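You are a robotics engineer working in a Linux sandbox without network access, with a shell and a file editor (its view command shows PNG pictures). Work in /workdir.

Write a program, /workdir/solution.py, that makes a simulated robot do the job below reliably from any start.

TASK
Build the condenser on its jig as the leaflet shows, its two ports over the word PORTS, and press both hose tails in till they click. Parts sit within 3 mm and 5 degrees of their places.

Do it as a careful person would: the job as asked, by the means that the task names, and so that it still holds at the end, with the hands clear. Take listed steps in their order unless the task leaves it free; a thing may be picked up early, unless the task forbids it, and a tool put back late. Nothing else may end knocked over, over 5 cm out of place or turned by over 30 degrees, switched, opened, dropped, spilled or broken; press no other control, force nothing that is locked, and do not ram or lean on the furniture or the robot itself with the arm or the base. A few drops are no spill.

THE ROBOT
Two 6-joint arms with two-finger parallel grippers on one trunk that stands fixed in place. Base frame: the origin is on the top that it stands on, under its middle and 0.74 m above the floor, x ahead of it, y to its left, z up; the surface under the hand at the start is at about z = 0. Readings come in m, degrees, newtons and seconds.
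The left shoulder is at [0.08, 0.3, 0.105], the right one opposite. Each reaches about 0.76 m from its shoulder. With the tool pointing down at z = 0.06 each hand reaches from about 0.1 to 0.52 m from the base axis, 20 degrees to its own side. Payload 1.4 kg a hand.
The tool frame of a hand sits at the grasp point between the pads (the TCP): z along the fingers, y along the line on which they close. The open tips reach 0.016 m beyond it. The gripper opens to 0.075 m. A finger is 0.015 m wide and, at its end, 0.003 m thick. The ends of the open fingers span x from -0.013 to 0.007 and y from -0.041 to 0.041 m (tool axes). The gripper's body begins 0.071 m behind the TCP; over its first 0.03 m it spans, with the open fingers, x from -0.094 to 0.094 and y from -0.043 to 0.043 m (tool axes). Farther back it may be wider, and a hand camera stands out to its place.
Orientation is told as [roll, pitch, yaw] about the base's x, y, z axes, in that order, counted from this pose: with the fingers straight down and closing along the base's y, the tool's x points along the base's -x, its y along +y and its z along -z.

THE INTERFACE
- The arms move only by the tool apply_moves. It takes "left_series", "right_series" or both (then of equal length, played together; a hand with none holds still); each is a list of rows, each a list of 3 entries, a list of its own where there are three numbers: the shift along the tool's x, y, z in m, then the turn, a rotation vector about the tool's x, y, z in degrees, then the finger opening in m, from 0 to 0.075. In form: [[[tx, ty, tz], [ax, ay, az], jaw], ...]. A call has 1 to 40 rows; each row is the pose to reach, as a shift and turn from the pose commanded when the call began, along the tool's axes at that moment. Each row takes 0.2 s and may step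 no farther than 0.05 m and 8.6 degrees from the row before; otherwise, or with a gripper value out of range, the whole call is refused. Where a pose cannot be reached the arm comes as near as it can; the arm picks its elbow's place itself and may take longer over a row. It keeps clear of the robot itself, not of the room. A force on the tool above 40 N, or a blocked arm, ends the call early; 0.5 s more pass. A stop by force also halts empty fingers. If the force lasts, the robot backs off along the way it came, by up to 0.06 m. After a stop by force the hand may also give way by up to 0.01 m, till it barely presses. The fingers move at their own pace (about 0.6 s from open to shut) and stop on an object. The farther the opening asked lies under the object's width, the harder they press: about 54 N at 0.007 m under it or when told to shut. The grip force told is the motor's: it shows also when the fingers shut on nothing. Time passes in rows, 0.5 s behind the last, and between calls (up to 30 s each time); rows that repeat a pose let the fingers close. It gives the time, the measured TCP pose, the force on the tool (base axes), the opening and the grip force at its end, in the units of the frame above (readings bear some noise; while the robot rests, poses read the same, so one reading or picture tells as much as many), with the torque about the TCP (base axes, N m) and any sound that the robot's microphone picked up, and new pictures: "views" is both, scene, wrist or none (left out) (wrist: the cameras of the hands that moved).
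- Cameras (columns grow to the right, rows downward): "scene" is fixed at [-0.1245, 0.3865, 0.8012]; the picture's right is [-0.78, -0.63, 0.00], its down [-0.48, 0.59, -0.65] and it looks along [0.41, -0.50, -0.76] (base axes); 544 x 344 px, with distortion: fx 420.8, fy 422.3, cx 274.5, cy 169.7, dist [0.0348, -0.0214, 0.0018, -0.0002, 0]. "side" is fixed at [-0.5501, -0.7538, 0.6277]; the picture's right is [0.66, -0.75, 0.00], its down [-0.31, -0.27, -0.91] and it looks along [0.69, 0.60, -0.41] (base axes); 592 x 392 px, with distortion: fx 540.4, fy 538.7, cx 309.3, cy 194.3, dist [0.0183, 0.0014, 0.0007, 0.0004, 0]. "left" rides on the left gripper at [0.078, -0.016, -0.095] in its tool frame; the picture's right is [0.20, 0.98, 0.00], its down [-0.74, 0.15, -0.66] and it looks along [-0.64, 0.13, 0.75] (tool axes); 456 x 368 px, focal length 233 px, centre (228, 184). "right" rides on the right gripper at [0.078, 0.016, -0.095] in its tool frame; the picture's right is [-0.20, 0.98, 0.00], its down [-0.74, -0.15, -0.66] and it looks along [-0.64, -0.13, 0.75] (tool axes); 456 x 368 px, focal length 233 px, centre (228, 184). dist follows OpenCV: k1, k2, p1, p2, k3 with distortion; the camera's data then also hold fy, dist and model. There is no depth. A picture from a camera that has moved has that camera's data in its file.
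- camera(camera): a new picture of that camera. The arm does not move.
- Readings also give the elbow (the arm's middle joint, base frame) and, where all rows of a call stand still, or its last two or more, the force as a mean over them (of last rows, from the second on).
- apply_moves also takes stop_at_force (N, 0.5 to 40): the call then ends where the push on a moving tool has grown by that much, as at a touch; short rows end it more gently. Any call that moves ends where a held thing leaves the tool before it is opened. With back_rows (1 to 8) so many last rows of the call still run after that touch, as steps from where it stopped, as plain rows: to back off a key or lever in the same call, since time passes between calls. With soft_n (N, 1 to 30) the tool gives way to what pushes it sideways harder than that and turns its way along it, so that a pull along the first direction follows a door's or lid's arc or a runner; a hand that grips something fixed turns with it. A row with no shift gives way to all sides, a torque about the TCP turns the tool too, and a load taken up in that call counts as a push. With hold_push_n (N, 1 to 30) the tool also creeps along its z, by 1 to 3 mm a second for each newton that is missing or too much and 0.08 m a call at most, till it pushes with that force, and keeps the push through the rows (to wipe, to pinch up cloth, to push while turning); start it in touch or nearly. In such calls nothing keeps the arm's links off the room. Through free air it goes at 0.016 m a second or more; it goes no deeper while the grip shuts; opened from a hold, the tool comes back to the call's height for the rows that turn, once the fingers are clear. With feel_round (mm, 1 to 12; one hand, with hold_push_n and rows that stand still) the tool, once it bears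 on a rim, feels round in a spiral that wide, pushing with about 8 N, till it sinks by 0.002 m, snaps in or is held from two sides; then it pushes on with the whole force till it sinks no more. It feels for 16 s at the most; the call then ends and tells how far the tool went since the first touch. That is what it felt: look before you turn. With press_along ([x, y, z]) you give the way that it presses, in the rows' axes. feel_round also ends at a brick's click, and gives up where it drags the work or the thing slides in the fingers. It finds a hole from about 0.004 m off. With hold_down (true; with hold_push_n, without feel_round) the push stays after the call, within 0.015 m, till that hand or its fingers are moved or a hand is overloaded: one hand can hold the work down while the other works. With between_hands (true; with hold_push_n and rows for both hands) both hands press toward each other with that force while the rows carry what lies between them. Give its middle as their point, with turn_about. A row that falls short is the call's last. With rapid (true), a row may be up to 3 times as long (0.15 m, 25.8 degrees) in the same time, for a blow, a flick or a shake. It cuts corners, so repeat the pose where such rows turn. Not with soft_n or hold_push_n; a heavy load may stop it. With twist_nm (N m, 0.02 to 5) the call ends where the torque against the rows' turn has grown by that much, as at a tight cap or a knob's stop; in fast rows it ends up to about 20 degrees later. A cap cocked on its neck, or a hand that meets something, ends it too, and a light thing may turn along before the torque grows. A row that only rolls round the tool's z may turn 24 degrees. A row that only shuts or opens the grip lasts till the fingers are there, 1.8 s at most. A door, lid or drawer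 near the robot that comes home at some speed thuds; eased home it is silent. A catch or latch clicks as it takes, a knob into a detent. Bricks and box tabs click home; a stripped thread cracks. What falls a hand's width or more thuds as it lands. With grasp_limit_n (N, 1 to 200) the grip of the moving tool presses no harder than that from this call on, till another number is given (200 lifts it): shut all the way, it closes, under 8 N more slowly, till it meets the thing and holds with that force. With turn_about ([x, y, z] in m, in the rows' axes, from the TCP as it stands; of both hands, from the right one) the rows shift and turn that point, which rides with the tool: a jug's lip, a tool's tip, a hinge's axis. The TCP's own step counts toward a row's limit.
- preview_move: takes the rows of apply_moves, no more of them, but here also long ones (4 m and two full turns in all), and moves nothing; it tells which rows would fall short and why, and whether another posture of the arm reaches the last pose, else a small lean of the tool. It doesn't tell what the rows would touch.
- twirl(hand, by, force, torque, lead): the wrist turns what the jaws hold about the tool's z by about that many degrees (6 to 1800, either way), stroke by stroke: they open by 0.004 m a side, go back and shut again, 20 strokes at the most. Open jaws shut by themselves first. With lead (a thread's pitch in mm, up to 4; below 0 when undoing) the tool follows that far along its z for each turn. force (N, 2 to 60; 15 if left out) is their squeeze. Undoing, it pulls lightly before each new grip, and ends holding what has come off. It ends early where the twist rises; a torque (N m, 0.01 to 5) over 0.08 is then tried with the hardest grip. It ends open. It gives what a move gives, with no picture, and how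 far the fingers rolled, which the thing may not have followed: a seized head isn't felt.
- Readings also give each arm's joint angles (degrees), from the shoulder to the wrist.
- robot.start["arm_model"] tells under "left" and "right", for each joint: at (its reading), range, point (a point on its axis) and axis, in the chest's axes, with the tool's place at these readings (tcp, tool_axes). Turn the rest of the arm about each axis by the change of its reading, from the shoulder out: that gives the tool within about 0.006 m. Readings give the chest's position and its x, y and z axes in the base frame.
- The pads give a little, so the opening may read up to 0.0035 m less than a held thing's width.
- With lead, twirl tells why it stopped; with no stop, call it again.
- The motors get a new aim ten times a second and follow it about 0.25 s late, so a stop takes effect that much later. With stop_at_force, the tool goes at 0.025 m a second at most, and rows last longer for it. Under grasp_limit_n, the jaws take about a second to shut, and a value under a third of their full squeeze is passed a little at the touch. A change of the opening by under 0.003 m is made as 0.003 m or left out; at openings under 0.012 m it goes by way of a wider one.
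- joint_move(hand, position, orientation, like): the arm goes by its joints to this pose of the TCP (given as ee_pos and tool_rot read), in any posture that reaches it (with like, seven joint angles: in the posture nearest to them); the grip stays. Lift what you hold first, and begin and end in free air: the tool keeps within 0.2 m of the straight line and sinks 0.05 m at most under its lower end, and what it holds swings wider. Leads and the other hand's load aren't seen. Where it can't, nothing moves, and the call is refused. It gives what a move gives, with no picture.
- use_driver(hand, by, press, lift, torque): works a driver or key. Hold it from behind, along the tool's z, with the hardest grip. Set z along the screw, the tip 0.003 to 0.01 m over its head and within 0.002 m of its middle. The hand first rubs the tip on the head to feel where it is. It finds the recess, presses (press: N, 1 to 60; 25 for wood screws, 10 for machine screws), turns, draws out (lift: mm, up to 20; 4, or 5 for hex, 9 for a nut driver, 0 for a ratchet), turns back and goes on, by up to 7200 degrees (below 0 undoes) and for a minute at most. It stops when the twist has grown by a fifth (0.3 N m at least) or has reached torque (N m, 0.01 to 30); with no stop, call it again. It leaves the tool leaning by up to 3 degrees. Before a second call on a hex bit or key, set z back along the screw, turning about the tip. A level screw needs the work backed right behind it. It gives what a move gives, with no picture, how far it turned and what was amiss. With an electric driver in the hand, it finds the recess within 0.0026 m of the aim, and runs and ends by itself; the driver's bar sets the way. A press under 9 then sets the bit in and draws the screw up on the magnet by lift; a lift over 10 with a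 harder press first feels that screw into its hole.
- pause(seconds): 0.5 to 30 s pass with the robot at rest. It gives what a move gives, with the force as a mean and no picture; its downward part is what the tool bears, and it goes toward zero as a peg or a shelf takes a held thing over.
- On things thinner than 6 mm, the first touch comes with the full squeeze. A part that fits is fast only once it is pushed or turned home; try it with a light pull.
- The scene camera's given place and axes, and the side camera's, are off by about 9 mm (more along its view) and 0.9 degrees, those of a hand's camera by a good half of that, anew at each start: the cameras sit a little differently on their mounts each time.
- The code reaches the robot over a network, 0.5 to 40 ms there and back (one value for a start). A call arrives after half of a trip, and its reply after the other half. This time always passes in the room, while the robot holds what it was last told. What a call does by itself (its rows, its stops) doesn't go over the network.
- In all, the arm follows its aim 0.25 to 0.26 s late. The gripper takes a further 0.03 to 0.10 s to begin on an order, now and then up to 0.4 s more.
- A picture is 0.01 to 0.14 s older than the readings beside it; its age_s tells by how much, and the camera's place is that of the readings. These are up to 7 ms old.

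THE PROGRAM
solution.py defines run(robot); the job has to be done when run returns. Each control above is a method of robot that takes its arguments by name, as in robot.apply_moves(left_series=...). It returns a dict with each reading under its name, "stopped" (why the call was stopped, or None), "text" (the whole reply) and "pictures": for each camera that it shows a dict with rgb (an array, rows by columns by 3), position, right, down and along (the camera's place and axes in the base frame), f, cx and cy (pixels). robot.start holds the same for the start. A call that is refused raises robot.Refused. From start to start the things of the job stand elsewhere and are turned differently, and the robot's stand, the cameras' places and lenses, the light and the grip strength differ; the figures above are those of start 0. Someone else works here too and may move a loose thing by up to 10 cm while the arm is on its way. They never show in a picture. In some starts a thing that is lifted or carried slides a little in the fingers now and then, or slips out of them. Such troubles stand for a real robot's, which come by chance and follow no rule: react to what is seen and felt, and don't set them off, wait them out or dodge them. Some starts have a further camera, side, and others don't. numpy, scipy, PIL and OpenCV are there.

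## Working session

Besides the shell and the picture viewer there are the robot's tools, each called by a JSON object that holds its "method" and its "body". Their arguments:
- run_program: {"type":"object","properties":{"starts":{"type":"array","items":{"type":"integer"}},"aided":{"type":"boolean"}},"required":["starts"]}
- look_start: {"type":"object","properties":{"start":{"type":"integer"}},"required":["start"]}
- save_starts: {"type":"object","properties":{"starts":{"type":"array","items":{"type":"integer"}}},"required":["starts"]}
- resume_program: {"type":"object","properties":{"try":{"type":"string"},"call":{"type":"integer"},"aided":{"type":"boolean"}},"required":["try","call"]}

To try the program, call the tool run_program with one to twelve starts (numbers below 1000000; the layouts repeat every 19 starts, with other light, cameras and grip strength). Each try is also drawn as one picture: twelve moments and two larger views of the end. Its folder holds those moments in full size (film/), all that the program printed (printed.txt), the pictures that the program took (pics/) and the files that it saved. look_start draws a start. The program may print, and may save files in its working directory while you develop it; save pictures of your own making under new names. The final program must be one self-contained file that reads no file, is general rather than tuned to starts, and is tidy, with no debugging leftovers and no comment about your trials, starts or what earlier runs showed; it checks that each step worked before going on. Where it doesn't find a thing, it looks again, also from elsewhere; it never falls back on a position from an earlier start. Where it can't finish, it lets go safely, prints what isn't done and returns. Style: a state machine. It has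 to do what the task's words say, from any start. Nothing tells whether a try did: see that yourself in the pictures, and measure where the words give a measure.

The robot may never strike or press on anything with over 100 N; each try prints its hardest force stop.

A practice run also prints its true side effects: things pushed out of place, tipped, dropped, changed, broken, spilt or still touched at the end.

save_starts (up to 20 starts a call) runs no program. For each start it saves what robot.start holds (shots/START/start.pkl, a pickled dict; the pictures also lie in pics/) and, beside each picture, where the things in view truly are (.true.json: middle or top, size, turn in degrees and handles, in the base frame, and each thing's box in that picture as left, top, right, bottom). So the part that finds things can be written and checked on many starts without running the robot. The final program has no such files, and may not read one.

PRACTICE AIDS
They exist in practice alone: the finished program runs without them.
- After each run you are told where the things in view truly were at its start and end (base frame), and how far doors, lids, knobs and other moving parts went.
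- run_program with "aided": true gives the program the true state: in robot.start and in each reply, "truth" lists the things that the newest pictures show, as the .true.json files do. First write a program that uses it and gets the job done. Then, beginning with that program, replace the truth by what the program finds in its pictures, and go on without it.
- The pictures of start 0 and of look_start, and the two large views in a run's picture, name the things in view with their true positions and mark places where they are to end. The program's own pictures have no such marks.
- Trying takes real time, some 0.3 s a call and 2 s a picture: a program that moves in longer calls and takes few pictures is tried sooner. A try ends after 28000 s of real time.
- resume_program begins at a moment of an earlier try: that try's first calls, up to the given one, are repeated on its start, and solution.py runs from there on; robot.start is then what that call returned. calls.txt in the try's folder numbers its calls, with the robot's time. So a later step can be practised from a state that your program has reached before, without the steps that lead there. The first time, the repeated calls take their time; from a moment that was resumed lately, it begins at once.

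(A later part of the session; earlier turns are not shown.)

```bash
cd /workdir && cat src/p5_view.py src/p6_fit.py
```

```text
# ---------------------------------------------------------------- pictures

class View:
    """A hand camera's picture, with how both arms stood when it was taken."""

    def __init__(self, arm, picture):
        self.arm, self.rgb = arm, np.asarray(picture["rgb"])
        self.focal, self.centre = picture["f"], np.array([picture["cx"], picture["cy"]]) - 0.5
        self.q, self.play, self.width = arm.q.copy(), arm.play, arm.width
        self.told_mount = inverse(arm.chain.tool(arm.q)) @ told_pose(picture)
        self.stray = arm.play * np.eye(6)[0]      # of the joints from their calibration
        self.mate = arm.other.q.copy(), arm.other.width
        self.locate()

    def locate(self):
        self.joints = self.arm.bent(self.q) + self.stray
        self.tool = self.arm.base @ self.arm.chain.tool(self.joints)
        self.eye = self.tool @ self.arm.mount

    def twists(self):
        """How the camera shifts and turns with each joint: 6 by 6."""
        points, axes = self.arm.chain.hinges(self.joints)
        points, axes = carry(self.arm.base, points), axes @ self.arm.base[:3, :3].T
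        return np.c_[np.cross(axes, self.eye[:3, 3] - points), axes].T

    def project(self, points):
        """Pixels and depths of points."""
        local = (points - self.eye[:3, 3]) @ self.eye[:3, :3]
        depth = local[..., 2]
        return self.centre + self.focal * local[..., :2] / np.maximum(depth, 1e-3)[..., None], depth

    def rays(self, pixels):
        flat = (pixels - self.centre) / self.focal
        return unit(np.concatenate([flat, np.ones_like(flat[..., :1])], -1)) @ self.eye[:3, :3].T

    def paint(self, mask, corners):
        """Marks the convex hull of points in a mask."""
        pixels, depth = self.project(corners)
        if np.sum(depth > 0.01) > 2:
            pixels = np.clip(pixels[depth > 0.01], -4000, 4000).round().astype(np.int32)
            cv2.fillConvexPoly(mask, cv2.convexHull(pixels), 1)

    def robot(self):
        """Both hands, and spheres that cover the other arm and its camera."""
        mate, (q, width) = self.arm.other, self.mate
        tool = mate.base @ mate.chain.tool(mate.bent(q))
        centres, radii = mate.balls(q)
        stalk = np.linspace(centres[-1], carry(tool, mate.mount[:3, 3]), 12)
        return ([Body("hand", self.arm.shape(self.width)[0], self.tool), Body("hand", mate.shape(width)[0], tool)],
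                np.r_[centres, stalk], np.r_[radii, [0.009] * 11, 0.02])

    def robot_hit(self, rays):
        """How far along each ray the robot is met."""
        hands, centres, radii = self.robot()
        eye = self.eye[:3, 3]
        along = rays @ (centres - eye).T
        chord = along ** 2 - np.sum((centres - eye) ** 2, 1) + radii ** 2
        reach = np.where((chord > 0) & (along > 0), along - np.sqrt(np.abs(chord)), np.inf)
        return np.min([reach.min(1)] + [hand.hit(eye, rays) for hand in hands], axis=0)

    @cached_property
    def hidden(self):
        """Where the robot itself is in the picture."""
        hands, centres, radii = self.robot()
        mask = np.zeros(self.rgb.shape[:2], np.uint8)
        for hand in hands:
            for solid in hand.solids:
                self.paint(mask, carry(hand.frame, solid.corners))
        for centre, radius in zip(centres, radii):
            self.paint(mask, centre + radius * BALL)
        return cv2.dilate(mask, np.ones((5, 5), np.uint8))

    def within(self, pixels, depth, border=2):
        corner = np.array(self.rgb.shape[1::-1]) - 1 - border
        return (depth > 0.03) & np.all((pixels >= border) & (pixels <= corner), axis=-1)

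    @cached_property
    def colours(self):
        """Two channels: how much brighter (a logarithm) and how much warmer than the table."""
        rgb = cv2.GaussianBlur(self.rgb.astype(np.float32), (0, 0), 0.6)
        total = rgb.sum(2) + 45
        channels = np.dstack([np.log(total), (rgb[..., 0] - rgb[..., 2]) / total])
        pixels, depth = self.project(TABLE)
        column, row = pixels[self.within(pixels, depth)].round().astype(int).T
        table = channels[row, column][self.hidden[row, column] == 0]
        return channels - np.float32(np.percentile(table, 35, axis=0) if len(table) > 20 else (6, 0.03))

    @cached_property
    def slopes(self):
        """Slopes of both channels to the right, then downward."""
        scaled = self.colours * np.array([1, 3], np.float32)
        return np.dstack([cv2.Scharr(scaled, cv2.CV_32F, *way, scale=1 / 32) for way in ((1, 0), (0, 1))])

    @cached_property
    def features(self):
        """Pixels and descriptors of the spots that stand out."""
        grey = cv2.cvtColor(self.rgb, cv2.COLOR_RGB2GRAY)
        free = 1 - cv2.dilate(self.hidden, np.ones((11, 11), np.uint8))
        sift = cv2.SIFT_create(900, 4, contrastThreshold=0.016, enable_precise_upscale=True)
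        keys, marks = sift.detectAndCompute(grey, free)
        if len(keys) < 2:
            return np.zeros((0, 2)), np.zeros((0, 128), np.float32)
        return np.array([key.pt for key in keys]), np.sqrt(marks / marks.sum(1, keepdims=True))


TABLE = np.array(list(itertools.product(np.arange(0.04, 0.5, 0.02), np.arange(-0.55, 0.55, 0.02), [0])))
BALL = unit(np.array([p for p in itertools.product((-1, 0, 1), repeat=3) if any(p)], float))


# ------------------------------------------------------------- calibration

JOINT_SCATTER = np.array([0.1, 0.07, 0.07, 0.07, 0.07, 0.07]) * DEG
STRAY = 1.6 * JOINT_SCATTER


def matches(a, b, tolerance):
    """Pairs of features that look alike and whose rays meet within so many pixels."""
    (here, marks), (there, others) = a.features, b.features
    if min(len(here), len(there)) < 10:
        return np.zeros((0, 2), int)
    rays, other_rays = a.rays(here), b.rays(there)
    base = unit(b.eye[:3, 3] - a.eye[:3, 3])
    skew = np.abs(unit(np.cross(base, rays)) @ other_rays.T) * a.focal
    meet = (skew < tolerance) & ((rays @ base)[:, None] > other_rays @ base - tolerance / a.focal)
    unlike = np.where(meet, 2 - 2 * marks @ others.T, 0.55)
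    best, second = np.partition(unlike, 1, axis=1)[:, :2].T
    mate = unlike.argmin(1)
    good = np.flatnonzero((best < 0.6 * second) & (best < 0.25) & (unlike.argmin(0)[mate] == np.arange(len(here))))
    pairs = np.c_[good, mate[good]]
    if tolerance > 10:
        flat = [(view.features[0][index] - view.centre) / view.focal for view, index in zip((a, b), pairs.T)]
        agree = cv2.findEssentialMat(*flat, np.eye(3), cv2.USAC_MAGSAC, 0.999, 1 / a.focal)[1] if len(pairs) >= 10 else None
        pairs = pairs[:0] if agree is None or agree.sum() < 10 else pairs[agree.ravel() > 0]
    return pairs if len(pairs) >= 5 else pairs[:0]


def tracks(views, tolerance):
    """Spots of the room that several views show: view, spot and pixel of each sighting."""
    pixels = [view.features[0] for view in views]
    first = np.cumsum([0] + [len(found) for found in pixels])
    links = [matches(views[a], views[b], tolerance) + first[[a, b]]
             for a, b in itertools.combinations(range(len(views)), 2)]
    links = np.concatenate(links)
    graph = sparse.coo_matrix((np.ones(len(links)), links.T), shape=(first[-1],) * 2)
    spot = connected_components(graph, directed=False)[1]
    seen_in = np.repeat(np.arange(len(views)), np.diff(first))
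    sightings = np.bincount(spot)
    witnesses = np.bincount(np.unique(spot * len(views) + seen_in) // len(views))
    keep = ((witnesses >= 3) & (witnesses >= 0.8 * sightings))[spot]
    return seen_in[keep], np.unique(spot[keep], return_inverse=True)[1], np.concatenate(pixels)[keep]


def summed(index, values):
    total = np.zeros((index.max() + 1,) + values.shape[1:])
    np.add.at(total, index, values)
    return total


def adjust(rig):
    """Bundle adjustment of a rig's views on the room's texture.

    Returns how firmly that holds the rig's unknowns."""
    focal, centre, count = rig.views[0].focal, rig.views[0].centre, len(rig.views)
    moved = np.zeros(rig.twists().shape[2])
    for step, tolerance in enumerate([30, 20, 12, 8, 5, 3, 2, 1.5, 1, 1, 2, 1.5, 1] + [0.7] * 6):
        if step in (0, 10):
            seen_in, spot, pixels = tracks(rig.views, 3 if step else 60)
            if len(spot) < 100:
                raise Trouble("the pictures have too little in common")
        eyes = np.array([view.eye for view in rig.views])[seen_in]
        if step <= 10:
            rays = unit(np.einsum("nij,nj->ni", eyes[:, :3, :3], np.c_[(pixels - centre) / focal, 0 * spot + 1]))
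            across = np.eye(3) - rays[:, :, None] * rays[:, None]
            spots = np.linalg.solve(summed(spot, across) + 1e-9 * np.eye(3),
                                    summed(spot, across @ eyes[:, :3, 3:]))[..., 0]
        sight = spots[spot] - eyes[:, :3, 3]
        local = np.einsum("nji,nj->ni", eyes[:, :3, :3], sight)
        depth = np.maximum(local[:, 2:], 0.05)
        miss = centre + focal * local[:, :2] / depth - pixels
        weight = (local[:, 2] > 0.05) / (tolerance ** 2 + np.sum(miss ** 2, 1))
        by_local = focal / depth[..., None] * np.concatenate(
            [np.broadcast_to(np.eye(2), (len(spot), 2, 2)), -(local[:, :2] / depth)[..., None]], 2)
        by_spot = by_local @ np.swapaxes(eyes[:, :3, :3], 1, 2)
        slopes = np.concatenate([-by_spot, np.cross(by_spot, sight[:, None]), by_spot, miss[..., None]], 2)
        normal = np.swapaxes(slopes, 1, 2) @ slopes * weight[:, None, None]

        # The spots are eliminated, which leaves equations for the cameras alone.
        cameras, ties = np.zeros((count, 6, 10)), np.zeros((len(spots), count, 6, 3))
        np.add.at(cameras, seen_in, normal[:, :6])
        np.add.at(ties, (spot, seen_in), normal[:, :6, 6:9])
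        ties, own = ties.reshape(len(spots), -1, 3), summed(spot, normal[:, 6:9])
        loose = np.linalg.inv(own[:, :, 6:9] + 10 * np.eye(3))
        stiffness = block_diag(*cameras[:, :, :6]) - np.tensordot(ties @ loose, ties, ([0, 2], [0, 2]))
        pull = cameras[:, :, 9].ravel() - np.einsum("pij,pj->i", ties @ loose, own[:, :, 9])
        twists = rig.twists().reshape(6 * count, -1)
        stiffness = twists.T @ stiffness @ twists + np.eye(len(moved))
        change = -np.linalg.solve(stiffness, twists.T @ pull + moved)
        spots -= (loose @ (own[:, :, 9] + (twists @ change) @ ties)[..., None])[..., 0]
        rig.move(change)
        moved += change
    return stiffness


class Calibration:
    """Each arm's foot, joint zeros, camera mount and sag, with each view's stray."""

    def __init__(self, arms, views):
        self.arms, self.views = arms, views
        for arm in arms:
            told = np.array([view.told_mount for view in views if view.arm is arm])
            arm.told_mount = pose(np.median(told[:, :3, 3], axis=0), squared(told[:, :3, :3].mean(0)))
        own = np.r_[[7 * MM] * 3, [0.7 * DEG] * 3, [1.8 * DEG] * 6, [5 * MM] * 3, [0.5 * DEG] * 3,
                    0.25 * JOINT_GIVE + 1e-6]
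        spread = np.r_[np.tile(own, len(arms)), np.tile(JOINT_SCATTER, len(views))]
        self.values, self.root = np.zeros(len(spread)), np.diag(spread)      # root of their covariance
        self.plays = np.array([view.play * np.eye(6)[0] for view in views])
        self.move(0 * self.values)
        self.root = self.root @ np.linalg.cholesky(np.linalg.inv(adjust(self)))

    def move(self, step):
        self.values += self.root @ step
        shared, strays = np.split(self.values, [24 * len(self.arms)])
        for arm, (base, zero, mount, give) in zip(self.arms, shared.reshape(-1, 4, 6)):
            foot = pose(arm.chain.points[0])
            arm.base, arm.mount = nudged(foot, base) @ inverse(foot), nudged(arm.told_mount, mount)
            arm.zero, arm.give = zero.copy(), JOINT_GIVE + give
        for view, stray in zip(self.views, self.plays + strays.reshape(-1, 6)):
            view.stray = stray
            view.locate()

    def twists(self):
        """How each camera shifts and turns with a step."""
        twists = np.zeros((len(self.views), 6, len(self.values)))
        for k, view in enumerate(self.views):
            arm, joints = view.arm, view.twists()
            own, stray = 24 * self.arms.index(arm), 24 * len(self.arms) + 6 * k
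            twists[k, :, own:own + 24] = np.c_[about(np.eye(6), view.eye[:3, 3] - arm.chain.points[0]), joints,
                                               freedom(1, 1, view.tool[:3, :3]), joints * arm.chain.weight(view.q)]
            twists[k, :, stray:stray + 6] = joints
        return twists @ self.root


class Strays:
    """Lets the joints of each view stand a little off their calibration."""

    def __init__(self, views, size=1.0):
        self.views, self.spread = views, size * STRAY

    def move(self, step):
        for view, stray in zip(self.views, step.reshape(-1, 6)):
            view.stray = view.stray + self.spread * stray
            view.locate()

    def twists(self):
        return block_diag(*(view.twists() * self.spread for view in self.views)).reshape(len(self.views), 6, -1)


class Steady:
    """Views that stay as they are."""

    def __init__(self, views):
        self.views = views

    def move(self, step):
        pass

    def twists(self):
        return np.zeros((len(self.views), 6, 0))



# --------------------------------------------------------- fitting outlines

def sampled(image, pixels):
    return cv2.remap(image, pixels.astype(np.float32), None, cv2.INTER_LINEAR, borderMode=cv2.BORDER_REPLICATE)


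def visible_outline(view, body, scene):
    """Points of a body's outline that a view can show, their pixels and normals,
    and on which side of each the colour should be warmer."""
    eye = view.eye[:3, 3]
    points, tangents = body.outline(eye, 2.5 * np.linalg.norm(body.place - eye) / view.focal)
    pixels, depth = view.project(points)
    along = view.project(points + 0.1 * MM * tangents)[0] - pixels
    keep = view.within(pixels, depth, 3) & (np.linalg.norm(along, axis=1) > 0.03 * MM * view.focal / np.abs(depth))
    points, pixels, normals = points[keep], pixels[keep], unit(along[keep]) @ [[0, 1], [-1, 0]]
    if len(points) == 0:
        return points, pixels, normals, np.zeros(0)
    rays = view.rays(pixels + np.array([0, -1.5, 1.5])[:, None, None] * normals).reshape(-1, 3)
    others = [other for other in scene if other is not body]
    hits = np.array([thing.hit(eye, rays) for thing in [body] + others] + [view.robot_hit(rays)])
    hits = hits.reshape(len(hits), 3, -1)
    distance = np.linalg.norm(points - eye, axis=1)
    keep = (hits[0, 0] > distance - 1.2 * MM) & (hits[1:, 0].min(0) > distance - 0.5 * MM)
    keep &= hits[1:, 1:].min((0, 1)) > np.minimum(hits[0, 1:].min(0), distance) - 4 * MM
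    keep &= points[:, 2] > -1 * MM
    warm = np.array([thing.kind in COLOURED for thing in [body] + others] + [False])
    warm = (warm[hits.argmin(0)] & np.isfinite(hits.min(0))).astype(float)
    return points[keep], pixels[keep], normals[keep], (warm[2] - warm[1])[keep]


def edges_near(view, pixels, normals, warmer, reach):
    """The clearest edges along each normal: how far off (pixels), and how clear (0 to 1)."""
    steps = np.arange(-reach - 1, reach + 1.1, 0.5)
    slopes = sampled(view.slopes, pixels[:, None] + steps[:, None] * normals[:, None])
    across = slopes[..., :2] * normals[:, None, :1] + slopes[..., 2:] * normals[:, None, 1:]
    power = np.sum(across ** 2, -1)
    size = np.sqrt(power)
    clear = power / (power + 0.035 ** 2) * (power / (np.sum(slopes ** 2, -1) + 1e-9)) ** 2
    agrees = np.clip(0.55 + across[..., 1] * warmer[:, None] / 0.08, 0.25, 1)
    clear *= np.where(warmer[:, None] != 0, agrees, 0.7)
    before, here, after = size[:, :-2], size[:, 1:-1], size[:, 2:]
    clear = clear[:, 1:-1] * ((here >= before) & (here > after))
    offsets = steps[1:-1] + 0.25 * np.clip((after - before) / np.maximum(2 * here - before - after, 1e-9), -1, 1)
    best = np.argsort(-clear, axis=1)[:, :5]
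    return np.take_along_axis(offsets, best, 1), np.take_along_axis(clear, best, 1)


class Fit:
    """Moves loose bodies, and the views of a rig a little, till the outlines lie on edges.

    loose maps bodies to their freedom; marks are bodies that are known and steady
    the views; scene is all that may hide something; a body in riders moves with
    the hand of the view that it maps to."""

    def __init__(self, rig, loose, marks=(), scene=(), riders=None):
        self.rig, self.views, self.loose, self.riders = rig, rig.views, loose, riders or {}
        self.bodies = list(loose) + list(marks)
        self.scene = self.bodies + [body for body in scene if body not in self.bodies]
        self.first = 6 * len(loose)      # of the rig's unknowns
        self.moved = np.zeros(self.first + rig.twists().shape[2])

    def sight(self, reach):
        """Finds the edges near all outlines, and how each unknown moves the outlines."""
        found, cameras = [], self.rig.twists()
        for v, view in enumerate(self.views):
            for b, body in enumerate(self.bodies):
                points, pixels, normals, warmer = visible_outline(view, body, self.scene)
                if len(points) < 4:
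                    continue
                sight = points - view.eye[:3, 3]
                depth = sight @ view.eye[:3, 2]
                slant = np.sum(normals * (pixels - view.centre), 1) / view.focal
                push = np.c_[normals, -slant] @ view.eye[:3, :3].T * (view.focal / depth)[:, None]
                by_twist = np.c_[push, np.cross(points - body.place, push)]
                twists = np.zeros((6, len(self.moved)))
                twists[:, self.first:] -= about(cameras[v], body.place - view.eye[:3, 3])
                if body in self.loose:
                    twists[:, 6 * b:6 * b + 6] = self.loose[body]
                if body in self.riders:
                    rider = self.riders[body]
                    twists[:, self.first:] += about(cameras[self.views.index(rider)], body.place - rider.eye[:3, 3])
                found.append((by_twist @ twists, *edges_near(view, pixels, normals, warmer, reach),
                              np.tile([b, v], (len(points), 1))))
        found.append((np.zeros((0, len(self.moved))), np.zeros((0, 5)), np.zeros((0, 5)), np.zeros((0, 2), int)))
        self.slope, self.offsets, self.clear, self.source = map(np.concatenate, zip(*found))
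        self.step = np.zeros(len(self.moved))

    def likeness(self, shifts, blur):
        misses = self.offsets - shifts[..., None]
        return misses, self.clear * np.exp(-0.5 * (misses / blur) ** 2)

    def search(self, unknowns, reach, blur=1.2):
        """Tries many values of some unknowns and keeps the best."""
        rows = np.flatnonzero(np.abs(self.slope[:, unknowns]).max(1, initial=0) > 0.2)
        rows = rows[::len(rows) // 500 + 1]
        if len(rows) == 0:
            return
        grid = np.arange(-reach - 2, reach + 2.1, 0.5)
        table = (self.clear[rows, None] * np.exp(-0.5 * ((self.offsets[rows, None] - grid[:, None]) / blur) ** 2)).max(2)
        table[:, [0, -1]] = 0
        chance = np.random.default_rng(0)
        best = self.step[None, unknowns]
        base = self.slope[rows] @ self.step - self.slope[rows][:, unknowns] @ best[0]
        for spread in (1.2, 0.4, 0.2, 0.1):
            tries = np.r_[best, best[chance.integers(len(best), size=1200)]
                          + spread * chance.normal(size=(1200, best.shape[1]))]
            index = np.clip((base + tries @ self.slope[rows][:, unknowns].T - grid[0]) * 2 + 0.5, 0, len(grid) - 1)
            score = table[np.arange(len(rows)), index.astype(int)].sum(1)
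            score -= 0.004 * len(rows) * np.sum((self.moved[unknowns] + tries) ** 2, 1)
            best = tries[np.argsort(-score)[:20]]
        self.step[unknowns] = best[0]

    def refine(self, blurs):
        for blur in blurs:
            misses, like = self.likeness(self.slope @ self.step, blur)
            share = like / (like.sum(1, keepdims=True) + 0.15)
            weight = 0.3 / max(blur, 0.5) ** 2
            stiffness = weight * (self.slope.T * share.sum(1)) @ self.slope + np.eye(len(self.step))
            self.step += np.linalg.solve(stiffness, weight * (share * misses).sum(1) @ self.slope - self.moved - self.step)
        self.doubt = np.linalg.inv(stiffness)
        self.hits = self.likeness(self.slope @ self.step, 0.7)[1].max(1)
        for (body, twists), step in zip(self.loose.items(), self.step.reshape(-1, 6)):
            body.frame = nudged(body.frame, twists @ step)
        grips = {body: inverse(view.tool) @ body.frame for body, view in self.riders.items()}
        self.rig.move(self.step[self.first:])
        for body, grip in grips.items():
            body.frame = self.riders[body].tool @ grip
        self.moved += self.step

    def run(self, reach=10):
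        self.sight(reach)
        for b in range(len(self.loose)):
            self.search(np.arange(6 * b, 6 * b + 6), reach)
        self.refine([1.5, 1.2, 1, 1, 0.8, 0.8])
        self.sight(3)
        self.refine([1, 0.8, 0.7, 0.6, 0.5, 0.5, 0.5])
        return self

    def support(self, body, view=None):
        """The share of a body's outline that lies on edges, and the number of its points."""
        rows = self.source[:, 0] == self.bodies.index(body)
        if view is not None:
            rows &= self.source[:, 1] == self.views.index(view)
        return self.hits[rows].sum() / max(rows.sum(), 1), rows.sum()
```

```bash
cd /workdir && cat src/p7_find.py src/p8_plan.py
```

```text
# ---------------------------------------------------------- finding things

CELL = 4 * MM
LEVELS = mm(9, 24, 44, 60, 90, 120)


class Map:
    """How warm the views agree that the room over the table is, and how bright the table."""

    def __init__(self, views):
        self.xs, self.ys = np.arange(-0.04, 0.72, CELL), np.arange(-0.64, 0.56, CELL)
        self.warm = []
        for level in LEVELS:
            points = np.dstack(np.meshgrid(self.xs, self.ys, level, indexing="ij"))
            colours, shown = [], []
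            for view in views:
                pixels, depth = view.project(points)
                colours.append(sampled(view.colours, pixels))
                shown.append(view.within(pixels, depth) & (sampled(view.hidden, pixels) == 0))
            colours, shown = np.array(colours), np.array(shown)
            warm = np.clip((colours[..., 1] - 0.03) / 0.07, 0, 1)
            self.warm.append(((warm * shown).sum(0) / (shown.sum(0) + 0.3)) ** 2)
            if level == LEVELS[0]:
                self.light = [(np.clip(colours[..., 0], -0.4, 0.6) * shown).sum(0) / (shown.sum(0) + 0.3)]

    def peaks(self, layers, stencil, size, yaws):
        """Frames where a stencil (+1, 0 or -1 for points in its frame) matches, best first."""
        span = np.arange(-round(size / CELL), round(size / CELL) + 1) * CELL
        points = np.stack(np.meshgrid(span, span, LEVELS[:len(layers)], indexing="ij"), -1)
        scores = []
        for yaw in yaws:
            signs = stencil(carry(spin(-yaw), points))
            weights = (signs > 0) / np.sum(signs > 0) - (signs < 0) / np.sum(signs < 0)
            scores.append(sum(cv2.filter2D(layer, -1, weights[..., k]) for k, layer in enumerate(layers)))
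        best, yaw = np.max(scores, axis=0), np.argmax(scores, axis=0)
        cells = np.argwhere((best == ndimage.maximum_filter(best, 7)) & (best > 0.15))
        return [(best[i, j], pose((self.xs[i], self.ys[j], 0)) @ spin(yaws[yaw[i, j]]))
                for i, j in sorted(cells, key=lambda cell: -best[tuple(cell)])]

    def guesses(self, kind, rest=np.eye(4)):
        """Likely places of a kind of thing that rests in a certain way."""
        body = part(kind, rest)
        size = np.linalg.norm(body.skin()[:, :2], axis=1).max() + 20 * MM

        def solid(points):
            gap = body.gap(points)
            return (gap < -1 * MM) * 1.0 - ((gap > 6 * MM) & (gap < 20 * MM))

        def label(points):
            gap = Body("label", [LABEL]).gap(points * (1, 1, 0) + LABEL.ball[0][2] * EZ)
            return (gap < 0) * 1.0 - ((gap > 3 * MM) & (np.abs(points[..., :2]).max(-1) < 0.06))

        def foot(points):
            gap = body.gap(points)
            return ((gap < -2 * MM) * 1.0 - ((gap > 4 * MM) & (gap < 20 * MM))) * (points[..., 0] < -0.07)

        if kind == "jig":
            return self.peaks(self.light, label, size, np.arange(0, 360, 10) * DEG)
        if kind == "leaflet":
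            return self.peaks(self.light, foot, size, np.arange(-30, 31, 3) * DEG)
        round_ = kind in ("tube", "collar", "cone") and abs(rest[2, 2]) > 0.9
        return self.peaks(self.warm, solid, size, np.arange(0, 1 if round_ else 360, 10) * DEG)



def overlap(a, b):
    def within(body, other):
        centres = carry(body.frame, np.array([solid.ball[0] for solid in body.solids]))
        return other.gap(np.r_[body.skin(), centres]).min() < -4 * MM
    return within(a, b) or within(b, a)


def pinpoint(body, views, scene):
    """Slides a body about till it fits the views; tells how well it does."""
    size = ball_round(body.skin())[1]
    shift = max(6 * MM, size / 20)
    for _ in range(1 + (size > 0.2) * 2):
        fit = Fit(Steady(views), {body: freedom([shift, shift, 2 * MM], [0, 0, min(8 * DEG, 0.01 / size)])},
                  scene=scene).run(12)
    share, count = fit.support(body)
    return share * count / (count + 30)


def find(kind, count, chart, views, scene):
    """Up to so many things of a kind that stand clear of the scene, the surest first."""
    found = []
    for rest in RESTS.get(kind, [np.eye(4)]):
        guesses = [(score, frame) for score, frame in chart.guesses(kind, rest)
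                   if not any(overlap(part(kind, frame @ rest), other) for other in scene)]
        for score, frame in guesses[:count + 2]:
            if score > 0.5 * guesses[min(count, len(guesses)) - 1][0]:
                for angle in TURNS.get(kind, [0]):
                    body = part(kind, frame @ spin(angle * DEG) @ rest)
                    found.append((pinpoint(body, views, scene), body))
                    body.frame[2, 3] = rest[2, 3]
    things = []
    for support, body in sorted(found, key=lambda entry: -entry[0]):
        if support > SURE.get(kind, 0.25) and not any(overlap(body, other) for other in things):
            things.append(body)
    return things[:count]


def on_pegs(board, views, scene):
    """A board's pegs, and the tubes that stand on them."""
    frames = [board.frame @ pose((x, 0, 16 * MM)) for x in PEGS]
    tubes = [part("tube", frame) for frame in frames]
    supports = [pinpoint(tube.at(tube.frame), views, scene + [t for t in tubes if t is not tube]) for tube in tubes]
    note("pegs", supports)
    return [part("peg", frame) for frame in frames] + [tube for tube, share in zip(tubes, supports) if share > 0.25]


RESTS = {"tail": [LYING]}
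TURNS = {"collar": [0, 30, 60], "tail": [0, 180]}
SURE = {"cone": 0.33, "leaflet": 0.2}


# -------------------------------------------------------- grasps and seats

AZIMUTHS = np.arange(0, 360, 10) * DEG
# Steps of azimuth after which a part looks the same.
PERIODS = {"tube": 1, "collar": 9, "jacket": 36, "cone": 1, "tail": 1}
BACK = mm(0, 25, 50)      # how far the hand stands back on its way to or from a grasp
LIFT = mm(20, 45)
HOVER = 17 * MM           # over a seat's entry
RELEASE = 10 * MM         # how much wider than a part the fingers open in its seat


class Grasp:
    """The tool's poses round a part's axis, in the part's frame, and the part's width there."""

    def __init__(self, width, height, lean, depth=0.0, cost=0.0):
        self.width, self.cost, self.name = width * MM, cost, "ends"
        self.opening = min(self.width + 24 * MM, OPEN)
        self.tools = pose(height * MM * EZ) @ spin(AZIMUTHS) @ lean @ pose(-depth * MM * EZ)


def leaning(width, height, tilt, depth=0.0, cost=0.0):
    grasp = Grasp(width, height, pointing(0, tilt * DEG), depth, cost)
    grasp.name = height, tilt
    return grasp


def tail_depth(tilt):
    """Keeps the fingertips 6.5 mm past the axis, and so just off the table."""
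    return 16 - (6.5 - 4.5 * abs(np.cos(tilt * DEG))) / abs(np.sin(tilt * DEG))


GRASPS = {
    "tube": [leaning(16, 110, tilt, cost=abs(abs(tilt) - 25) / 20) for tilt in (15, 25, 35, 45, 55, -25, -45)],
    "collar": [leaning(58, height, tilt, cost=abs(tilt + 32) / 40)
               for height, tilt in ((23, -38), (22, -33), (20, -26), (20, 0), (20, 20), (20, 35))],
    "jacket": [leaning(54, height, tilt, cost=abs(tilt - 40) / 30 + (height - 80) / 50)
               for height in (80, 94) for tilt in (20, 30, 40, 50, 60)],
    "cone": [leaning(24, 64, tilt, cost=abs(abs(tilt) - 30) / 30) for tilt in (10, 20, 30, 40, 50, -30, -45)],
    "tail": [leaning(width, height, tilt, tail_depth(tilt), (width < 20) * 1.0) for width, height in ((22, 7), (12, 25))
             for tilt in (-48, -55, -65, -78, -90, -105, -120, 55, 65, 78, 90, 105)]
    + [Grasp(47, 12, pointing(0, 90 * DEG, roll * DEG), 9.5, 2) for roll in (-90, 90)],
}


class Seat:
    """Where a part belongs.  It comes in along its own -z: it is clear of everything above
    the entry's height and may catch on a rim at each gate's.  Where the hand has no room,
    it is let go from one of the falls."""

    def __init__(self, name, kind, frame, entry, gates, falls=(0,), host=None):
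        self.name, self.kind, self.plan, self.host = name, kind, frame, host
        self.entry, self.gates, self.falls = entry * MM, mm(*gates), mm(*falls)
        self.body = None      # the part, once it is in

    @property
    def frame(self):
        """A seat on the part of another seat, its host, moves with that part."""
        if self.host and self.host.body:
            return self.host.body.frame @ inverse(self.host.plan) @ self.plan
        return self.plan

    def above(self, heights):
        return self.frame @ pose(np.multiply.outer(heights, EZ))

    def height(self, frame):
        return (frame[:3, 3] - self.frame[:3, 3]) @ self.frame[:3, 2]

    def nearest(self, frame, height):
        """The pose at a height over the seat that is turned most like a frame."""
        local = self.frame[:3, :3].T @ frame[:3, :3]
        angle = np.arctan2(local[1, 0] - local[0, 1], local[0, 0] + local[1, 1])
        period = PERIODS[self.kind]
        return self.above(height) @ spin(angle - (period > 1) * wrap(angle, period * AZIMUTHS[1]))


def seats_on(jig):
    """The leaflet's steps, in their order."""
    def at(x, y, z):
        return jig.frame @ pose((x, y, z * MM))

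    jacket = Seat("the jacket", "jacket", at(0, 0, 29), 113, [113, 14])
    return ([Seat("a tube", "tube", at(x, y, 22), 60, [60], range(0, 31, 6)) for x, y in PINS]
            + [Seat("the lower collar", "collar", at(0, 0, 12), 130, [116], range(0, 31, 6)), jacket]
            + [Seat(f"the {name} hose tail", "tail", jacket.plan @ port @ pose(47 * MM * EZ), 11.3, [11.3], host=jacket)
               for name, port in zip(("lower", "upper"), PORTS)]
            + [Seat("the upper collar", "collar", at(0, 0, 121), 21, [14, 7]),
               Seat("the cone", "cone", at(0, 0, 138), 14, [14])])


def strain(room, arm, tools, opening, ignore=()):
    """How tight each row of poses is for an arm, in reach and in room; infinite where it won't do."""
    q = arm.solve(tools)
    slack = arm.chain.slack(q).min(1)
    able = slack > 2 * DEG
    cost = np.full(len(tools), np.inf)
    if able.any():
        found = room.clearances(arm, q[able].reshape(-1, 6), opening, ignore=ignore)
        found = found.reshape(able.sum(), tools.shape[1], -1).min(1)
        tight = np.exp((3 * MM - np.maximum(found, 0)) / (4 * MM)).sum(1) + np.exp((4 - slack[able] / DEG) / 4)
        cost[able] = np.where(found.min(1) > 2 * MM, tight, np.inf)
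    return cost


def backed(tools, distances=BACK):
    return tools[..., None, :, :] @ pose(np.multiply.outer(-distances, EZ))


def lifted(tools):
    return pose(np.outer(LIFT, EZ)) @ tools[:, None]


def taking(room, arm, body, grasp):
    """The cost of taking a body with a grasp, from each azimuth."""
    tools = body.frame @ grasp.tools
    cost = np.full(len(tools), np.inf)
    able = carry(tools, arm.shape(grasp.opening)[1])[..., 2].min(1) > 2 * MM
    if able.any():
        cost[able] = strain(room, arm, backed(tools[able]), grasp.opening)
        able = np.isfinite(cost)
    if able.any():
        cost[able] += 0.3 * strain(room, arm, tools[able, None], grasp.width + 8 * MM)
        cost[able] += 0.3 * strain(room, arm, lifted(tools[able]), grasp.width, [body])
    return cost


def placing(room, arm, seat, tools, width, ignore):
    """The cost of seating a part that is held in these ways, and from what height it is let go."""
    heights = np.linspace(seat.falls[-1], seat.entry + HOVER, 5)[1:]
    way_in = strain(room, arm, seat.above(heights) @ tools[:, None], width + RELEASE, ignore)
    costs = np.full((len(seat.falls), len(tools)), np.inf)
    able = np.isfinite(way_in)
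    for k, fall in reversed(list(enumerate(seat.falls))):
        if able.any():
            lowest = seat.above(fall) @ tools[able, None]
            costs[k, able] = strain(room, arm, lowest, width + RELEASE, ignore) + fall / (15 * MM)
            able = np.isfinite(costs[k])
    return 0.5 * way_in + costs.min(0), seat.falls[costs.argmin(0)]


class Way:
    """An arm and a grasp that bring a body into a seat."""

    def __init__(self, cost, arm, body, grasp, tool, seat, direct):
        self.cost, self.arm, self.body, self.grasp, self.tool = cost, arm, body, grasp, tool
        self.seat, self.direct = seat, direct
        self.fall, self.correction = 0.0, np.eye(4)


def ways(room, bodies, seat, direct=True):
    """The ways to bring one of these bodies into a seat, or only to pick it up, the easiest first."""
    found, period = [], PERIODS[seat.kind]
    for arm, grasp in itertools.product(room.arms, GRASPS[seat.kind]):
        places = placing(room, arm, seat, grasp.tools, grasp.width, bodies)[0] if direct else 0 * AZIMUTHS
        places = np.resize(places.reshape(-1, period).min(0), len(AZIMUTHS))
        for body in bodies if np.isfinite(places).any() else ():
            costs = grasp.cost + taking(room, arm, body, grasp) + places
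            found.append(Way(costs.min(), arm, body, grasp, grasp.tools[costs.argmin()], seat, direct))
    return sorted((way for way in found if way.cost < np.inf), key=lambda way: way.cost)


def resting_places(room, arm, rest):
    """Some free places on the table for the part that an arm holds, the easiest first."""
    places = room.chance.uniform((0.1, -0.45, 0), (0.44, 0.4, 0), (1500, 3))
    frames = pose(places) @ spin(room.chance.uniform(0, 2 * np.pi, len(places))) @ rest
    tools = frames @ inverse(arm.load.frame)
    able = arm.chain.slack(arm.solve(tools)) > 5 * DEG
    frames, tools = frames[able], tools[able]
    able = gaps(room.pole + room.feet + room.things, carry(frames, arm.load.at(np.eye(4)).skin())).min(1) > 30 * MM
    frames, tools = frames[able][:150], tools[able][:150]
    costs = strain(room, arm, np.concatenate([backed(tools), lifted(tools)], 1), arm.width + RELEASE)
    return [arm.load.at(frames[k]) for k in np.argsort(costs)[:20] if costs[k] < np.inf]


def lookouts(room, arm, points, mate, blockers, liking):
    """Joint angles from which an arm's camera sees some points well, the best first.

    The other arm will stand at the q's in mate; liking rates the lines of sight."""
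    middle = points.mean(0)
    q, eyes = vantages(arm, middle, (0.14, 0.19, 0.25, 0.32))
    q, eyes = np.r_[q, [arm.q]], np.r_[eyes, [arm.tool @ arm.mount]]
    sight = middle - eyes[:, :3, 3]
    local = carry(inverse(eyes), points)
    x, y = np.moveaxis(local[..., :2] / np.maximum(local[..., 2:], 1 * MM), -1, 0)
    framed = (np.abs(x) < 0.85) & (np.abs(y) < 0.68) & (y < 1.6 * np.abs(x) - 0.2)
    cost = (np.linalg.norm(sight, axis=1) / 0.15 - liking(unit(sight)) + 6 * (1 - framed.mean(1))
            + np.maximum(q[:, 2] - 135 * DEG, 0) * 3 + 0.5 * travel(q, arm.q))
    cost[-1] -= 0.3
    found = []
    for batch in np.array_split(np.argsort(cost), len(cost) // 60 + 1):
        if found and cost[batch[0]] > min(found)[0]:
            break
        for k in batch[room.clearances(arm, q[batch], 0.0, mate=mate).min(1) > MARGIN - 5 * MM]:
            rays = points - eyes[k, :3, 3]
            reach = np.min([body.hit(eyes[k, :3, 3], unit(rays)) for body in blockers], axis=0)
            found.append((cost[k] + 4 * np.mean(reach < np.linalg.norm(rays, axis=1) - 2 * MM), k))
    return [q[k] for _, k in sorted(found)]
```

```bash
cd /workdir && cat src/p9_job.py
```

```text
# ----------------------------------------------------------------- the job

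# Postures in which a hand stays over all that may stand on the table, and sees it from all sides.
SURVEY = np.array([
    [46, 28, 47, 73, 76, -57], [23, 14, 88, 82, 134, -103], [39, -3, 112, 14, 84, -97],
    [-7, -50, 128, 60, 67, -95], [-30, -30, 115, 81, 84, -104], [-40, -13, 102, 83, 71, -85],
    [-33, -14, 110, 82, 114, -85], [-18, 17, 63, 81, 78, -73], [49, -47, 116, 75, 79, 3],
    [30, -15, 127, 10, 136, 102], [97, -47, 118, 80, 108, 105], [29, 31, 44, 82, 45, 111]]) * DEG
# Where the leaflet may stand, till it is found.
FAR_SIDE = Body("far side", [Block([(x, y, z) for x, z in ((0.42, 0), (0.5, 0.28), (0.8, 0.28), (0.8, 0))
                                    for y in (-0.5, 0.3)])])
JITTER = np.array([3, 1, 1, 1, 3, 4]) * DEG
KIT = {"leaflet": 1, "board": 1, "jacket": 1, "cone": 1, "collar": 2, "tail": 2, "jig": 1, "tube": 4}


def note(*words):
    pass


class Job:
    """The state machine.  Each state is a method that returns the next one."""

    def __init__(self, robot):
        self.arms = [Arm(robot, side) for side in ("right", "left")]
        self.arms[0].other, self.arms[1].other = self.arms[1], self.arms[0]
        self.room = Room(self.arms)
        self.room.things = [FAR_SIDE]
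        self.jig, self.seats, self.way, self.views, self.surveys, self.troubles = None, [], None, None, 0, 0

    def step(self, state):
        try:
            return state()
        except Trouble as trouble:
            note("** trouble:", trouble)
            self.troubles += 1
            return self.recover if self.troubles < 6 else None

    # What is known.

    @property
    def seated(self):
        return [seat.body for seat in self.seats if seat.body]

    def loose(self, kind):
        return [thing for thing in self.room.things if thing.kind == kind and thing not in self.seated]

    def park(self, arm):
        self.room.go(arm, PARK)

    # States.

    def wake(self):
        for arm in self.arms:
            arm.sweep(arm.q - 12 * DEG * np.eye(6)[1])
            arm.jaw = 0.0
            arm.sweep(PARK)
        return self.survey

    def survey(self):
        """Takes pictures of the table from all round; when it is done again, from other places."""
        room, self.views = self.room, []
        room.cruise = HIGH_CRUISE
        for arm in self.arms:
            arm.jaw = 0.0
            self.park(arm)
        for arm in self.arms:
            for q in SURVEY + room.chance.normal(size=SURVEY.shape) * JITTER * min(self.surveys, 2):
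                found = room.clearances(arm, q[None], 0.0, mate=arm.other.q)[0]
                if not self.surveys or arm.chain.slack(q) > 2 * DEG and found.min() > MARGIN and found[0] > 0.14:
                    room.go(arm, q)
                    self.views.append(arm.look())
            self.park(arm)
        self.surveys += 1
        return self.study

    def study(self):
        """Finds what is not yet built in; the first time, it also calibrates the arms."""
        room, views = self.room, self.views
        if self.seats:
            rig, things = Strays(views, 0.5), [self.jig] + self.seated
            adjust(rig)
        else:
            rig, things = Calibration(self.arms, views), []
        chart, fixed = Map(views), list(things)
        for kind, count in KIT.items():
            count -= sum(thing.kind == kind for thing in things)
            if count > 0:
                things += find(kind, count, chart, views, room.pole + room.feet + things)
            if kind == "board" and things and things[-1].kind == kind:
                things += on_pegs(things[-1], views, things)
        note("found", [thing.kind for thing in things])
        kinds = [thing.kind for thing in things]
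        if "jig" not in kinds or "leaflet" not in kinds:
            raise Trouble("the jig or the leaflet is not found")
        loose = [thing for thing in things if thing not in fixed and thing.kind not in ("leaflet", "peg")]
        for reach in (8, 4):
            fit = Fit(rig, {thing: freedom([2 * MM, 2 * MM, 0], [0, 0, 2 * DEG]) for thing in loose}, fixed, things)
            fit.sight(reach)
            fit.refine([4, 3, 2, 2, 1.5, 1, 1, 1, 0.7, 0.7, 0.5, 0.5][-reach - 4:])
        pinpoint(things[kinds.index("leaflet")], views, things)
        note("found", [(thing.kind, round(fit.support(thing)[0], 2)) for thing in loose])
        room.things, room.cruise, self.views = things, CRUISE, None
        self.jig = things[kinds.index("jig")]
        self.seats = self.seats or seats_on(self.jig)
        return self.choose

    def choose(self):
        seat = next((seat for seat in self.seats if not seat.body), None)
        if seat is None:
            return self.finish
        found = ways(self.room, self.loose(seat.kind), seat)
        found = found or ways(self.room, self.loose(seat.kind), seat, direct=False)
        if not found:
            raise Trouble(f"no way to bring {seat.name} in")
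        self.way = found[0]
        note(seat.name, self.way.arm.side, self.way.grasp.name, round(self.way.cost, 1), self.way.direct)
        return self.reach

    def spot(self, shift, reach):
        """Measures the part that is to be taken anew."""
        arm, body = self.way.arm, self.way.body
        before = body.frame
        fit = Fit(Steady([arm.look()]), {body: freedom([shift, shift, 2 * MM], [0.3 * DEG, 0.3 * DEG, shift / 0.06])},
                  scene=self.room.things).run(reach)
        note("  seen", np.round(fit.support(body), 2), offset(body.frame, before) / np.repeat([MM, DEG], 3))
        share, count = fit.support(body)
        if share < 0.27 and count > 20:
            raise Trouble(f"the {body.kind} is not where it was")
        return body.frame @ self.way.tool

    def reach(self):
        way, room = self.way, self.room
        arm, opening = way.arm, way.grasp.opening
        self.park(arm.other)
        if room.clearances(arm, arm.q[None], opening).min() < MARGIN:
            self.park(arm)
        arm.jaw = opening
        before = backed(way.body.frame @ way.tool)[-1]
        above = shifted(before, 45 * MM * EZ)
        if np.isfinite(strain(room, arm, above[None, None], opening)[0]):
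            room.go(arm, arm.solve(above))
            before = backed(self.spot(4 * MM, 12))[-1]
        room.go(arm, arm.solve(before))
        tool = self.spot(3 * MM, 14)
        arm.settle(backed(tool, mm(40))[0], 2 * MM)
        arm.settle(tool, 1.5 * MM)
        tool = self.spot(1.5 * MM, 8)
        if np.linalg.norm(offset(tool, arm.tool)[:3]) > 1.5 * MM:
            arm.settle(tool, 1.5 * MM)
        return self.take

    def take(self):
        way = self.way
        arm, body = way.arm, way.body
        arm.grip(0)
        note("  width", arm.width / MM)
        if abs(arm.width - way.grasp.width + 1.5 * MM) > 4 * MM:
            raise Trouble(f"the {body.kind} is not in the fingers")
        arm.load = body.at(inverse(arm.tool) @ body.frame)
        arm.load.frame[1, 3] -= (inverse(arm.tool) @ body.frame @ way.tool)[1, 3]
        self.room.things.remove(body)
        arm.glide(shifted(arm.tool, LIFT[-1] * EZ), 0.008)
        return self.bring if way.direct else self.put_down

    def put_down(self):
        """Sets the held part on the table, where it can be taken in a better way."""
        way, room = self.way, self.room
        arm = way.arm
        self.measure([arm.look()], [], 1 * MM, 0.7 * DEG)
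        places = resting_places(room, arm, shifted(way.body.frame, way.body.place * (-1, -1, 0)))
        if not places:
            raise Trouble(f"there is no room to put the {way.body.kind} down")
        onward = ways(room, places, way.seat)
        body = onward[0].body if onward else places[0]
        note("  put down", body.place, [round(way.cost, 1) for way in onward[:3]])
        tool = body.frame @ inverse(arm.load.frame)
        room.go(arm, arm.solve(lifted(tool[None])[0, -1]))
        arm.settle(shifted(tool, 8 * MM * EZ), 2 * MM)
        arm.glide(tool, 2 * MM)
        self.let_go(body.at(arm.tool @ arm.load.frame))
        return self.choose

    def let_go(self, body):
        arm = self.way.arm
        arm.grip(arm.width + RELEASE)
        arm.load = None
        self.room.things.append(body)
        self.room.withdraw(arm)

    def bring(self):
        way = self.way
        arm, seat = way.arm, way.seat
        self.measure([arm.look()], [], 1 * MM, 0.7 * DEG)
        tools = spin(AZIMUTHS[::PERIODS[seat.kind]]) @ inverse(arm.load.frame)
        costs, falls = placing(self.room, arm, seat, tools, way.grasp.width, [])
        if costs.min() == np.inf:
            return self.put_down
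        tool, way.fall = tools[costs.argmin()], falls[costs.argmin()]
        note("  place", round(costs.min(), 1), "fall", way.fall)
        self.room.go(arm, arm.solve(seat.above(seat.entry + HOVER) @ tool))
        return self.insert

    def watch(self, high, low):
        """Brings the free hand's camera to where it sees the part's leading end between two
        heights over its seat, from the side and across the working camera's line of sight."""
        arm, seat = self.way.arm, self.way.seat
        axis, skin = seat.frame[:3, 2], part(seat.kind).skin()
        points = carry(seat.above(np.array([high, low])), skin[skin[:, 2] < skin[:, 2].min() + 25 * MM][::5])
        points = np.concatenate(points)
        tools = arm.tool[None]
        if arm.load:
            tools = self.tool_for(seat.nearest(self.held(), np.array([low, high, self.way.fall, seat.entry + HOVER])))
        own = unit(np.cross(axis, carry(tools[0], arm.mount[:3, 3]) - points.mean(0)))
        blockers = [arm.hand().at(tools[0])] + [thing for thing in self.room.things
                                                if thing not in self.seated + [self.jig, self.way.body]]
        arm.other.jaw = 0.0
        for q in lookouts(self.room, arm.other, points, np.r_[arm.solve(tools), [arm.q]], blockers,
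                          lambda sight: 1.5 * np.abs(sight @ own) - 1.5 * np.abs(sight @ axis))[:4]:
            try:
                return self.room.go(arm.other, q)
            except Trouble as trouble:
                note("  ", trouble)
        raise Trouble("the seat cannot be watched")

    def measure(self, views, marks, shift, tilt):
        """Fits the held part in the views, the holding hand's first; returns it as it stands."""
        arm, host = self.way.arm, self.way.seat.host
        held = arm.load.at(views[0].tool @ arm.load.frame)
        if marks:
            for view in views:
                steady = Fit(Strays([view], 1.5), {}, marks, self.room.things + [held])
                steady.sight(8)
                steady.search(np.arange(6), 8)
                steady.refine([1.5, 1, 0.8])
            held.frame = views[0].tool @ arm.load.frame
        tool = views[0].tool
        in_fingers = freedom([shift, 0.7 * MM, shift], [tilt / 4, tilt, tilt / 4], tool[:3, :3])
        loose = {held: about(in_fingers, held.place - tool[:3, 3])}
        if host and marks:
            loose[host.body] = freedom(0.3 * MM, [0.3 * DEG, 0.3 * DEG, 2 * DEG])
        fit = Fit(Strays(views), loose, [body for body in marks if body not in loose], self.room.things, {held: views[0]})
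        fit.run(14)
        before, arm.load = arm.load, held.at(inverse(views[0].tool) @ held.frame)
        note("  held", [np.round(fit.support(held, view), 2) for view in views],
             [np.round(fit.support(body)[0], 2) for body in marks],
             offset(arm.load.frame, before.frame) / np.repeat([MM, DEG], 3),
             offset(host.body.frame, host.plan) / np.repeat([MM, DEG], 3) if host else "")
        return held

    def sight(self, shift=1 * MM, tilt=1.5 * DEG):
        """Measures the held part against its seat with both cameras."""
        way = self.way
        arm, seat = way.arm, way.seat
        held = self.measure([arm.look(), arm.other.look()], [self.jig] + self.seated, shift, tilt)
        way.correction = held.frame @ inverse(arm.tool @ arm.load.frame)
        note("  miss", self.miss() / np.repeat([MM, DEG], 3))

    def held(self):
        return self.way.correction @ self.way.arm.tool @ self.way.arm.load.frame

    def height(self):
        return self.way.seat.height(self.held())

    def miss(self):
        """How the held part is shifted and turned from its place, in the seat's axes."""
        back = inverse(self.way.seat.frame)
        return offset(back @ self.held(), back @ self.way.seat.nearest(self.held(), 0.0))

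    def tool_for(self, frames):
        """The tool's poses that bring the held part to these frames."""
        return inverse(self.way.correction) @ frames @ inverse(self.way.arm.load.frame)

    def line_up(self, height):
        """Brings the held part to a height over its seat, till both cameras see it there."""
        way = self.way
        for _ in range(4):
            way.arm.settle(self.tool_for(way.seat.nearest(self.held(), height)))
            before = self.held()
            self.sight()
            change = offset(self.held(), before)
            if np.linalg.norm(change[:3]) < 1 * MM and np.linalg.norm(change[3:]) < 1 * DEG:
                break

    def stir(self, heights, radii, twist=0.0):
        """Lowers the held part through some heights while it circles, so that it finds its way in."""
        way = self.way
        phase = np.arange(len(heights)) * 2 * np.pi / 7.3 + self.room.chance.uniform(0, 2 * np.pi)
        circles = pose(np.c_[radii * np.cos(phase), radii * np.sin(phase), heights])
        frames = way.seat.nearest(self.held(), 0.0) @ circles @ spin(twist * radii / radii.max() * np.sin(0.62 * phase))
        way.arm.follow(self.tool_for(frames))
        note("  stir", heights[-1] / MM, radii.max() / MM, "->", self.miss() / np.repeat([MM, DEG], 3), way.arm.force)

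    def thread(self, gate):
        """Gets the held part past a rim."""
        twist = (1 < PERIODS[self.way.seat.kind] < 36) * 1 * DEG / MM
        for radius in mm(1, 2.5, 3, 3.5, 4.5):
            self.line_up(gate + 4 * MM)
            rows = np.arange(20 if radius < 2 * MM else 40)
            share = rows / rows[-1]
            self.stir(gate + np.interp(share, [0, 0.15, 0.7, 1], mm(3, -1, -4, -7)),
                      np.interp(share, [0, 0.15, 0.7, 1], [0, 0.2 * radius, radius, 0]), twist * radius)
            if self.height() < gate - 3.5 * MM:
                return
        raise Trouble(f"{self.way.seat.name} does not go in")

    def lower(self, height):
        """Lowers the held part along what guides it, a little at a time."""
        for _ in range(20):
            before = self.height()
            if before < height + 1.5 * MM:
                return True
            self.stir(np.linspace(before, max(before - 12 * MM, height - 1 * MM), 9)[1:], mm(0.6, 1, 1, 1, 1, 1, 0.6, 0))
            if self.height() > before - 1 * MM:
                return False

    def insert(self):
        way = self.way
        seat = way.seat
        way.correction = np.eye(4)
        self.watch(seat.entry + HOVER, seat.gates[0] - 10 * MM)
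        self.sight(2 * MM, 3 * DEG)
        self.line_up(seat.entry + 8 * MM)
        for gate in seat.gates:
            if self.height() > gate + 12 * MM:
                self.lower(gate + 6 * MM)
                self.watch(gate + 6 * MM, gate - 10 * MM)
            if self.height() > gate - 3.5 * MM:
                self.thread(gate)
        if seat.host:
            return self.press
        if not self.lower(way.fall):
            self.sight()
            if not self.lower(way.fall) and self.height() > max(seat.gates[-1] - 20 * MM, 3 * MM):
                raise Trouble(f"{seat.name} does not go down")
        return self.release

    def planned(self):
        """The held part's pose in its seat, with the seat where it ought to be."""
        seat = self.way.seat
        return seat.plan @ inverse(seat.frame) @ seat.nearest(self.held(), 0.0)

    def press(self):
        """Presses a hose tail straight in, harder and harder, till it clicks."""
        arm, seat = self.way.arm, self.way.seat
        arm.clicked = False
        self.lower(1 * MM)
        tool = self.tool_for(self.planned())
        for force in np.arange(6, 39, 3):
            played = arm.push(tool, -force * seat.plan[:3, 2], seat.plan[:3, 3])
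            note("  push", force, arm.force, self.miss() / np.repeat([MM, DEG], 3), arm.clicked)
            if arm.clicked or not played:
                break
        arm.push(tool, np.zeros(3), seat.plan[:3, 3])
        if not arm.clicked:
            raise Trouble(f"{seat.name} does not click")
        return self.straighten

    def straighten(self):
        """Turns the jacket by its hose tail till the ports are right over their word."""
        arm, seat = self.way.arm, self.way.seat
        across = np.cross(EZ, seat.plan[:3, 2])
        for _ in range(5):
            self.sight()
            aside = (self.held()[:3, 3] - seat.plan[:3, 3]) @ across
            note("  aside", aside / MM)
            if abs(aside) < 0.6 * MM:
                break
            centre = pose(seat.host.plan[:3, 3])
            arm.glide(centre @ spin(-aside / (47 * MM)) @ inverse(centre) @ arm.tool, 1 * MM)
        return self.release

    def release(self):
        way = self.way
        way.body.frame = way.seat.nearest(self.held(), 0.0)
        self.let_go(way.body)
        return self.verify

    def verify(self):
        way = self.way
        arm, seat, body = way.arm, way.seat, way.body
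        home = body.frame
        self.watch(way.fall, 0.0)
        fit = Fit(Strays([arm.look(), arm.other.look()], 1.5), {body: freedom(2 * MM, 1 * DEG)},
                  [self.jig] + self.seated, self.room.things).run(12)
        note("  seated", np.round(fit.support(body), 2), offset(body.frame, home) / np.repeat([MM, DEG], 3))
        body.frame, seat.body = home, body
        return self.choose

    def recover(self):
        for arm in self.arms:
            if arm.load and arm.width > 4 * MM:
                return None
            arm.load = None
            self.room.withdraw(arm)
        return self.survey

    def finish(self):
        for arm in self.arms:
            self.park(arm)


def run(robot):
    job = Job(robot)
    state = job.wake
    while state:
        state = state()
```

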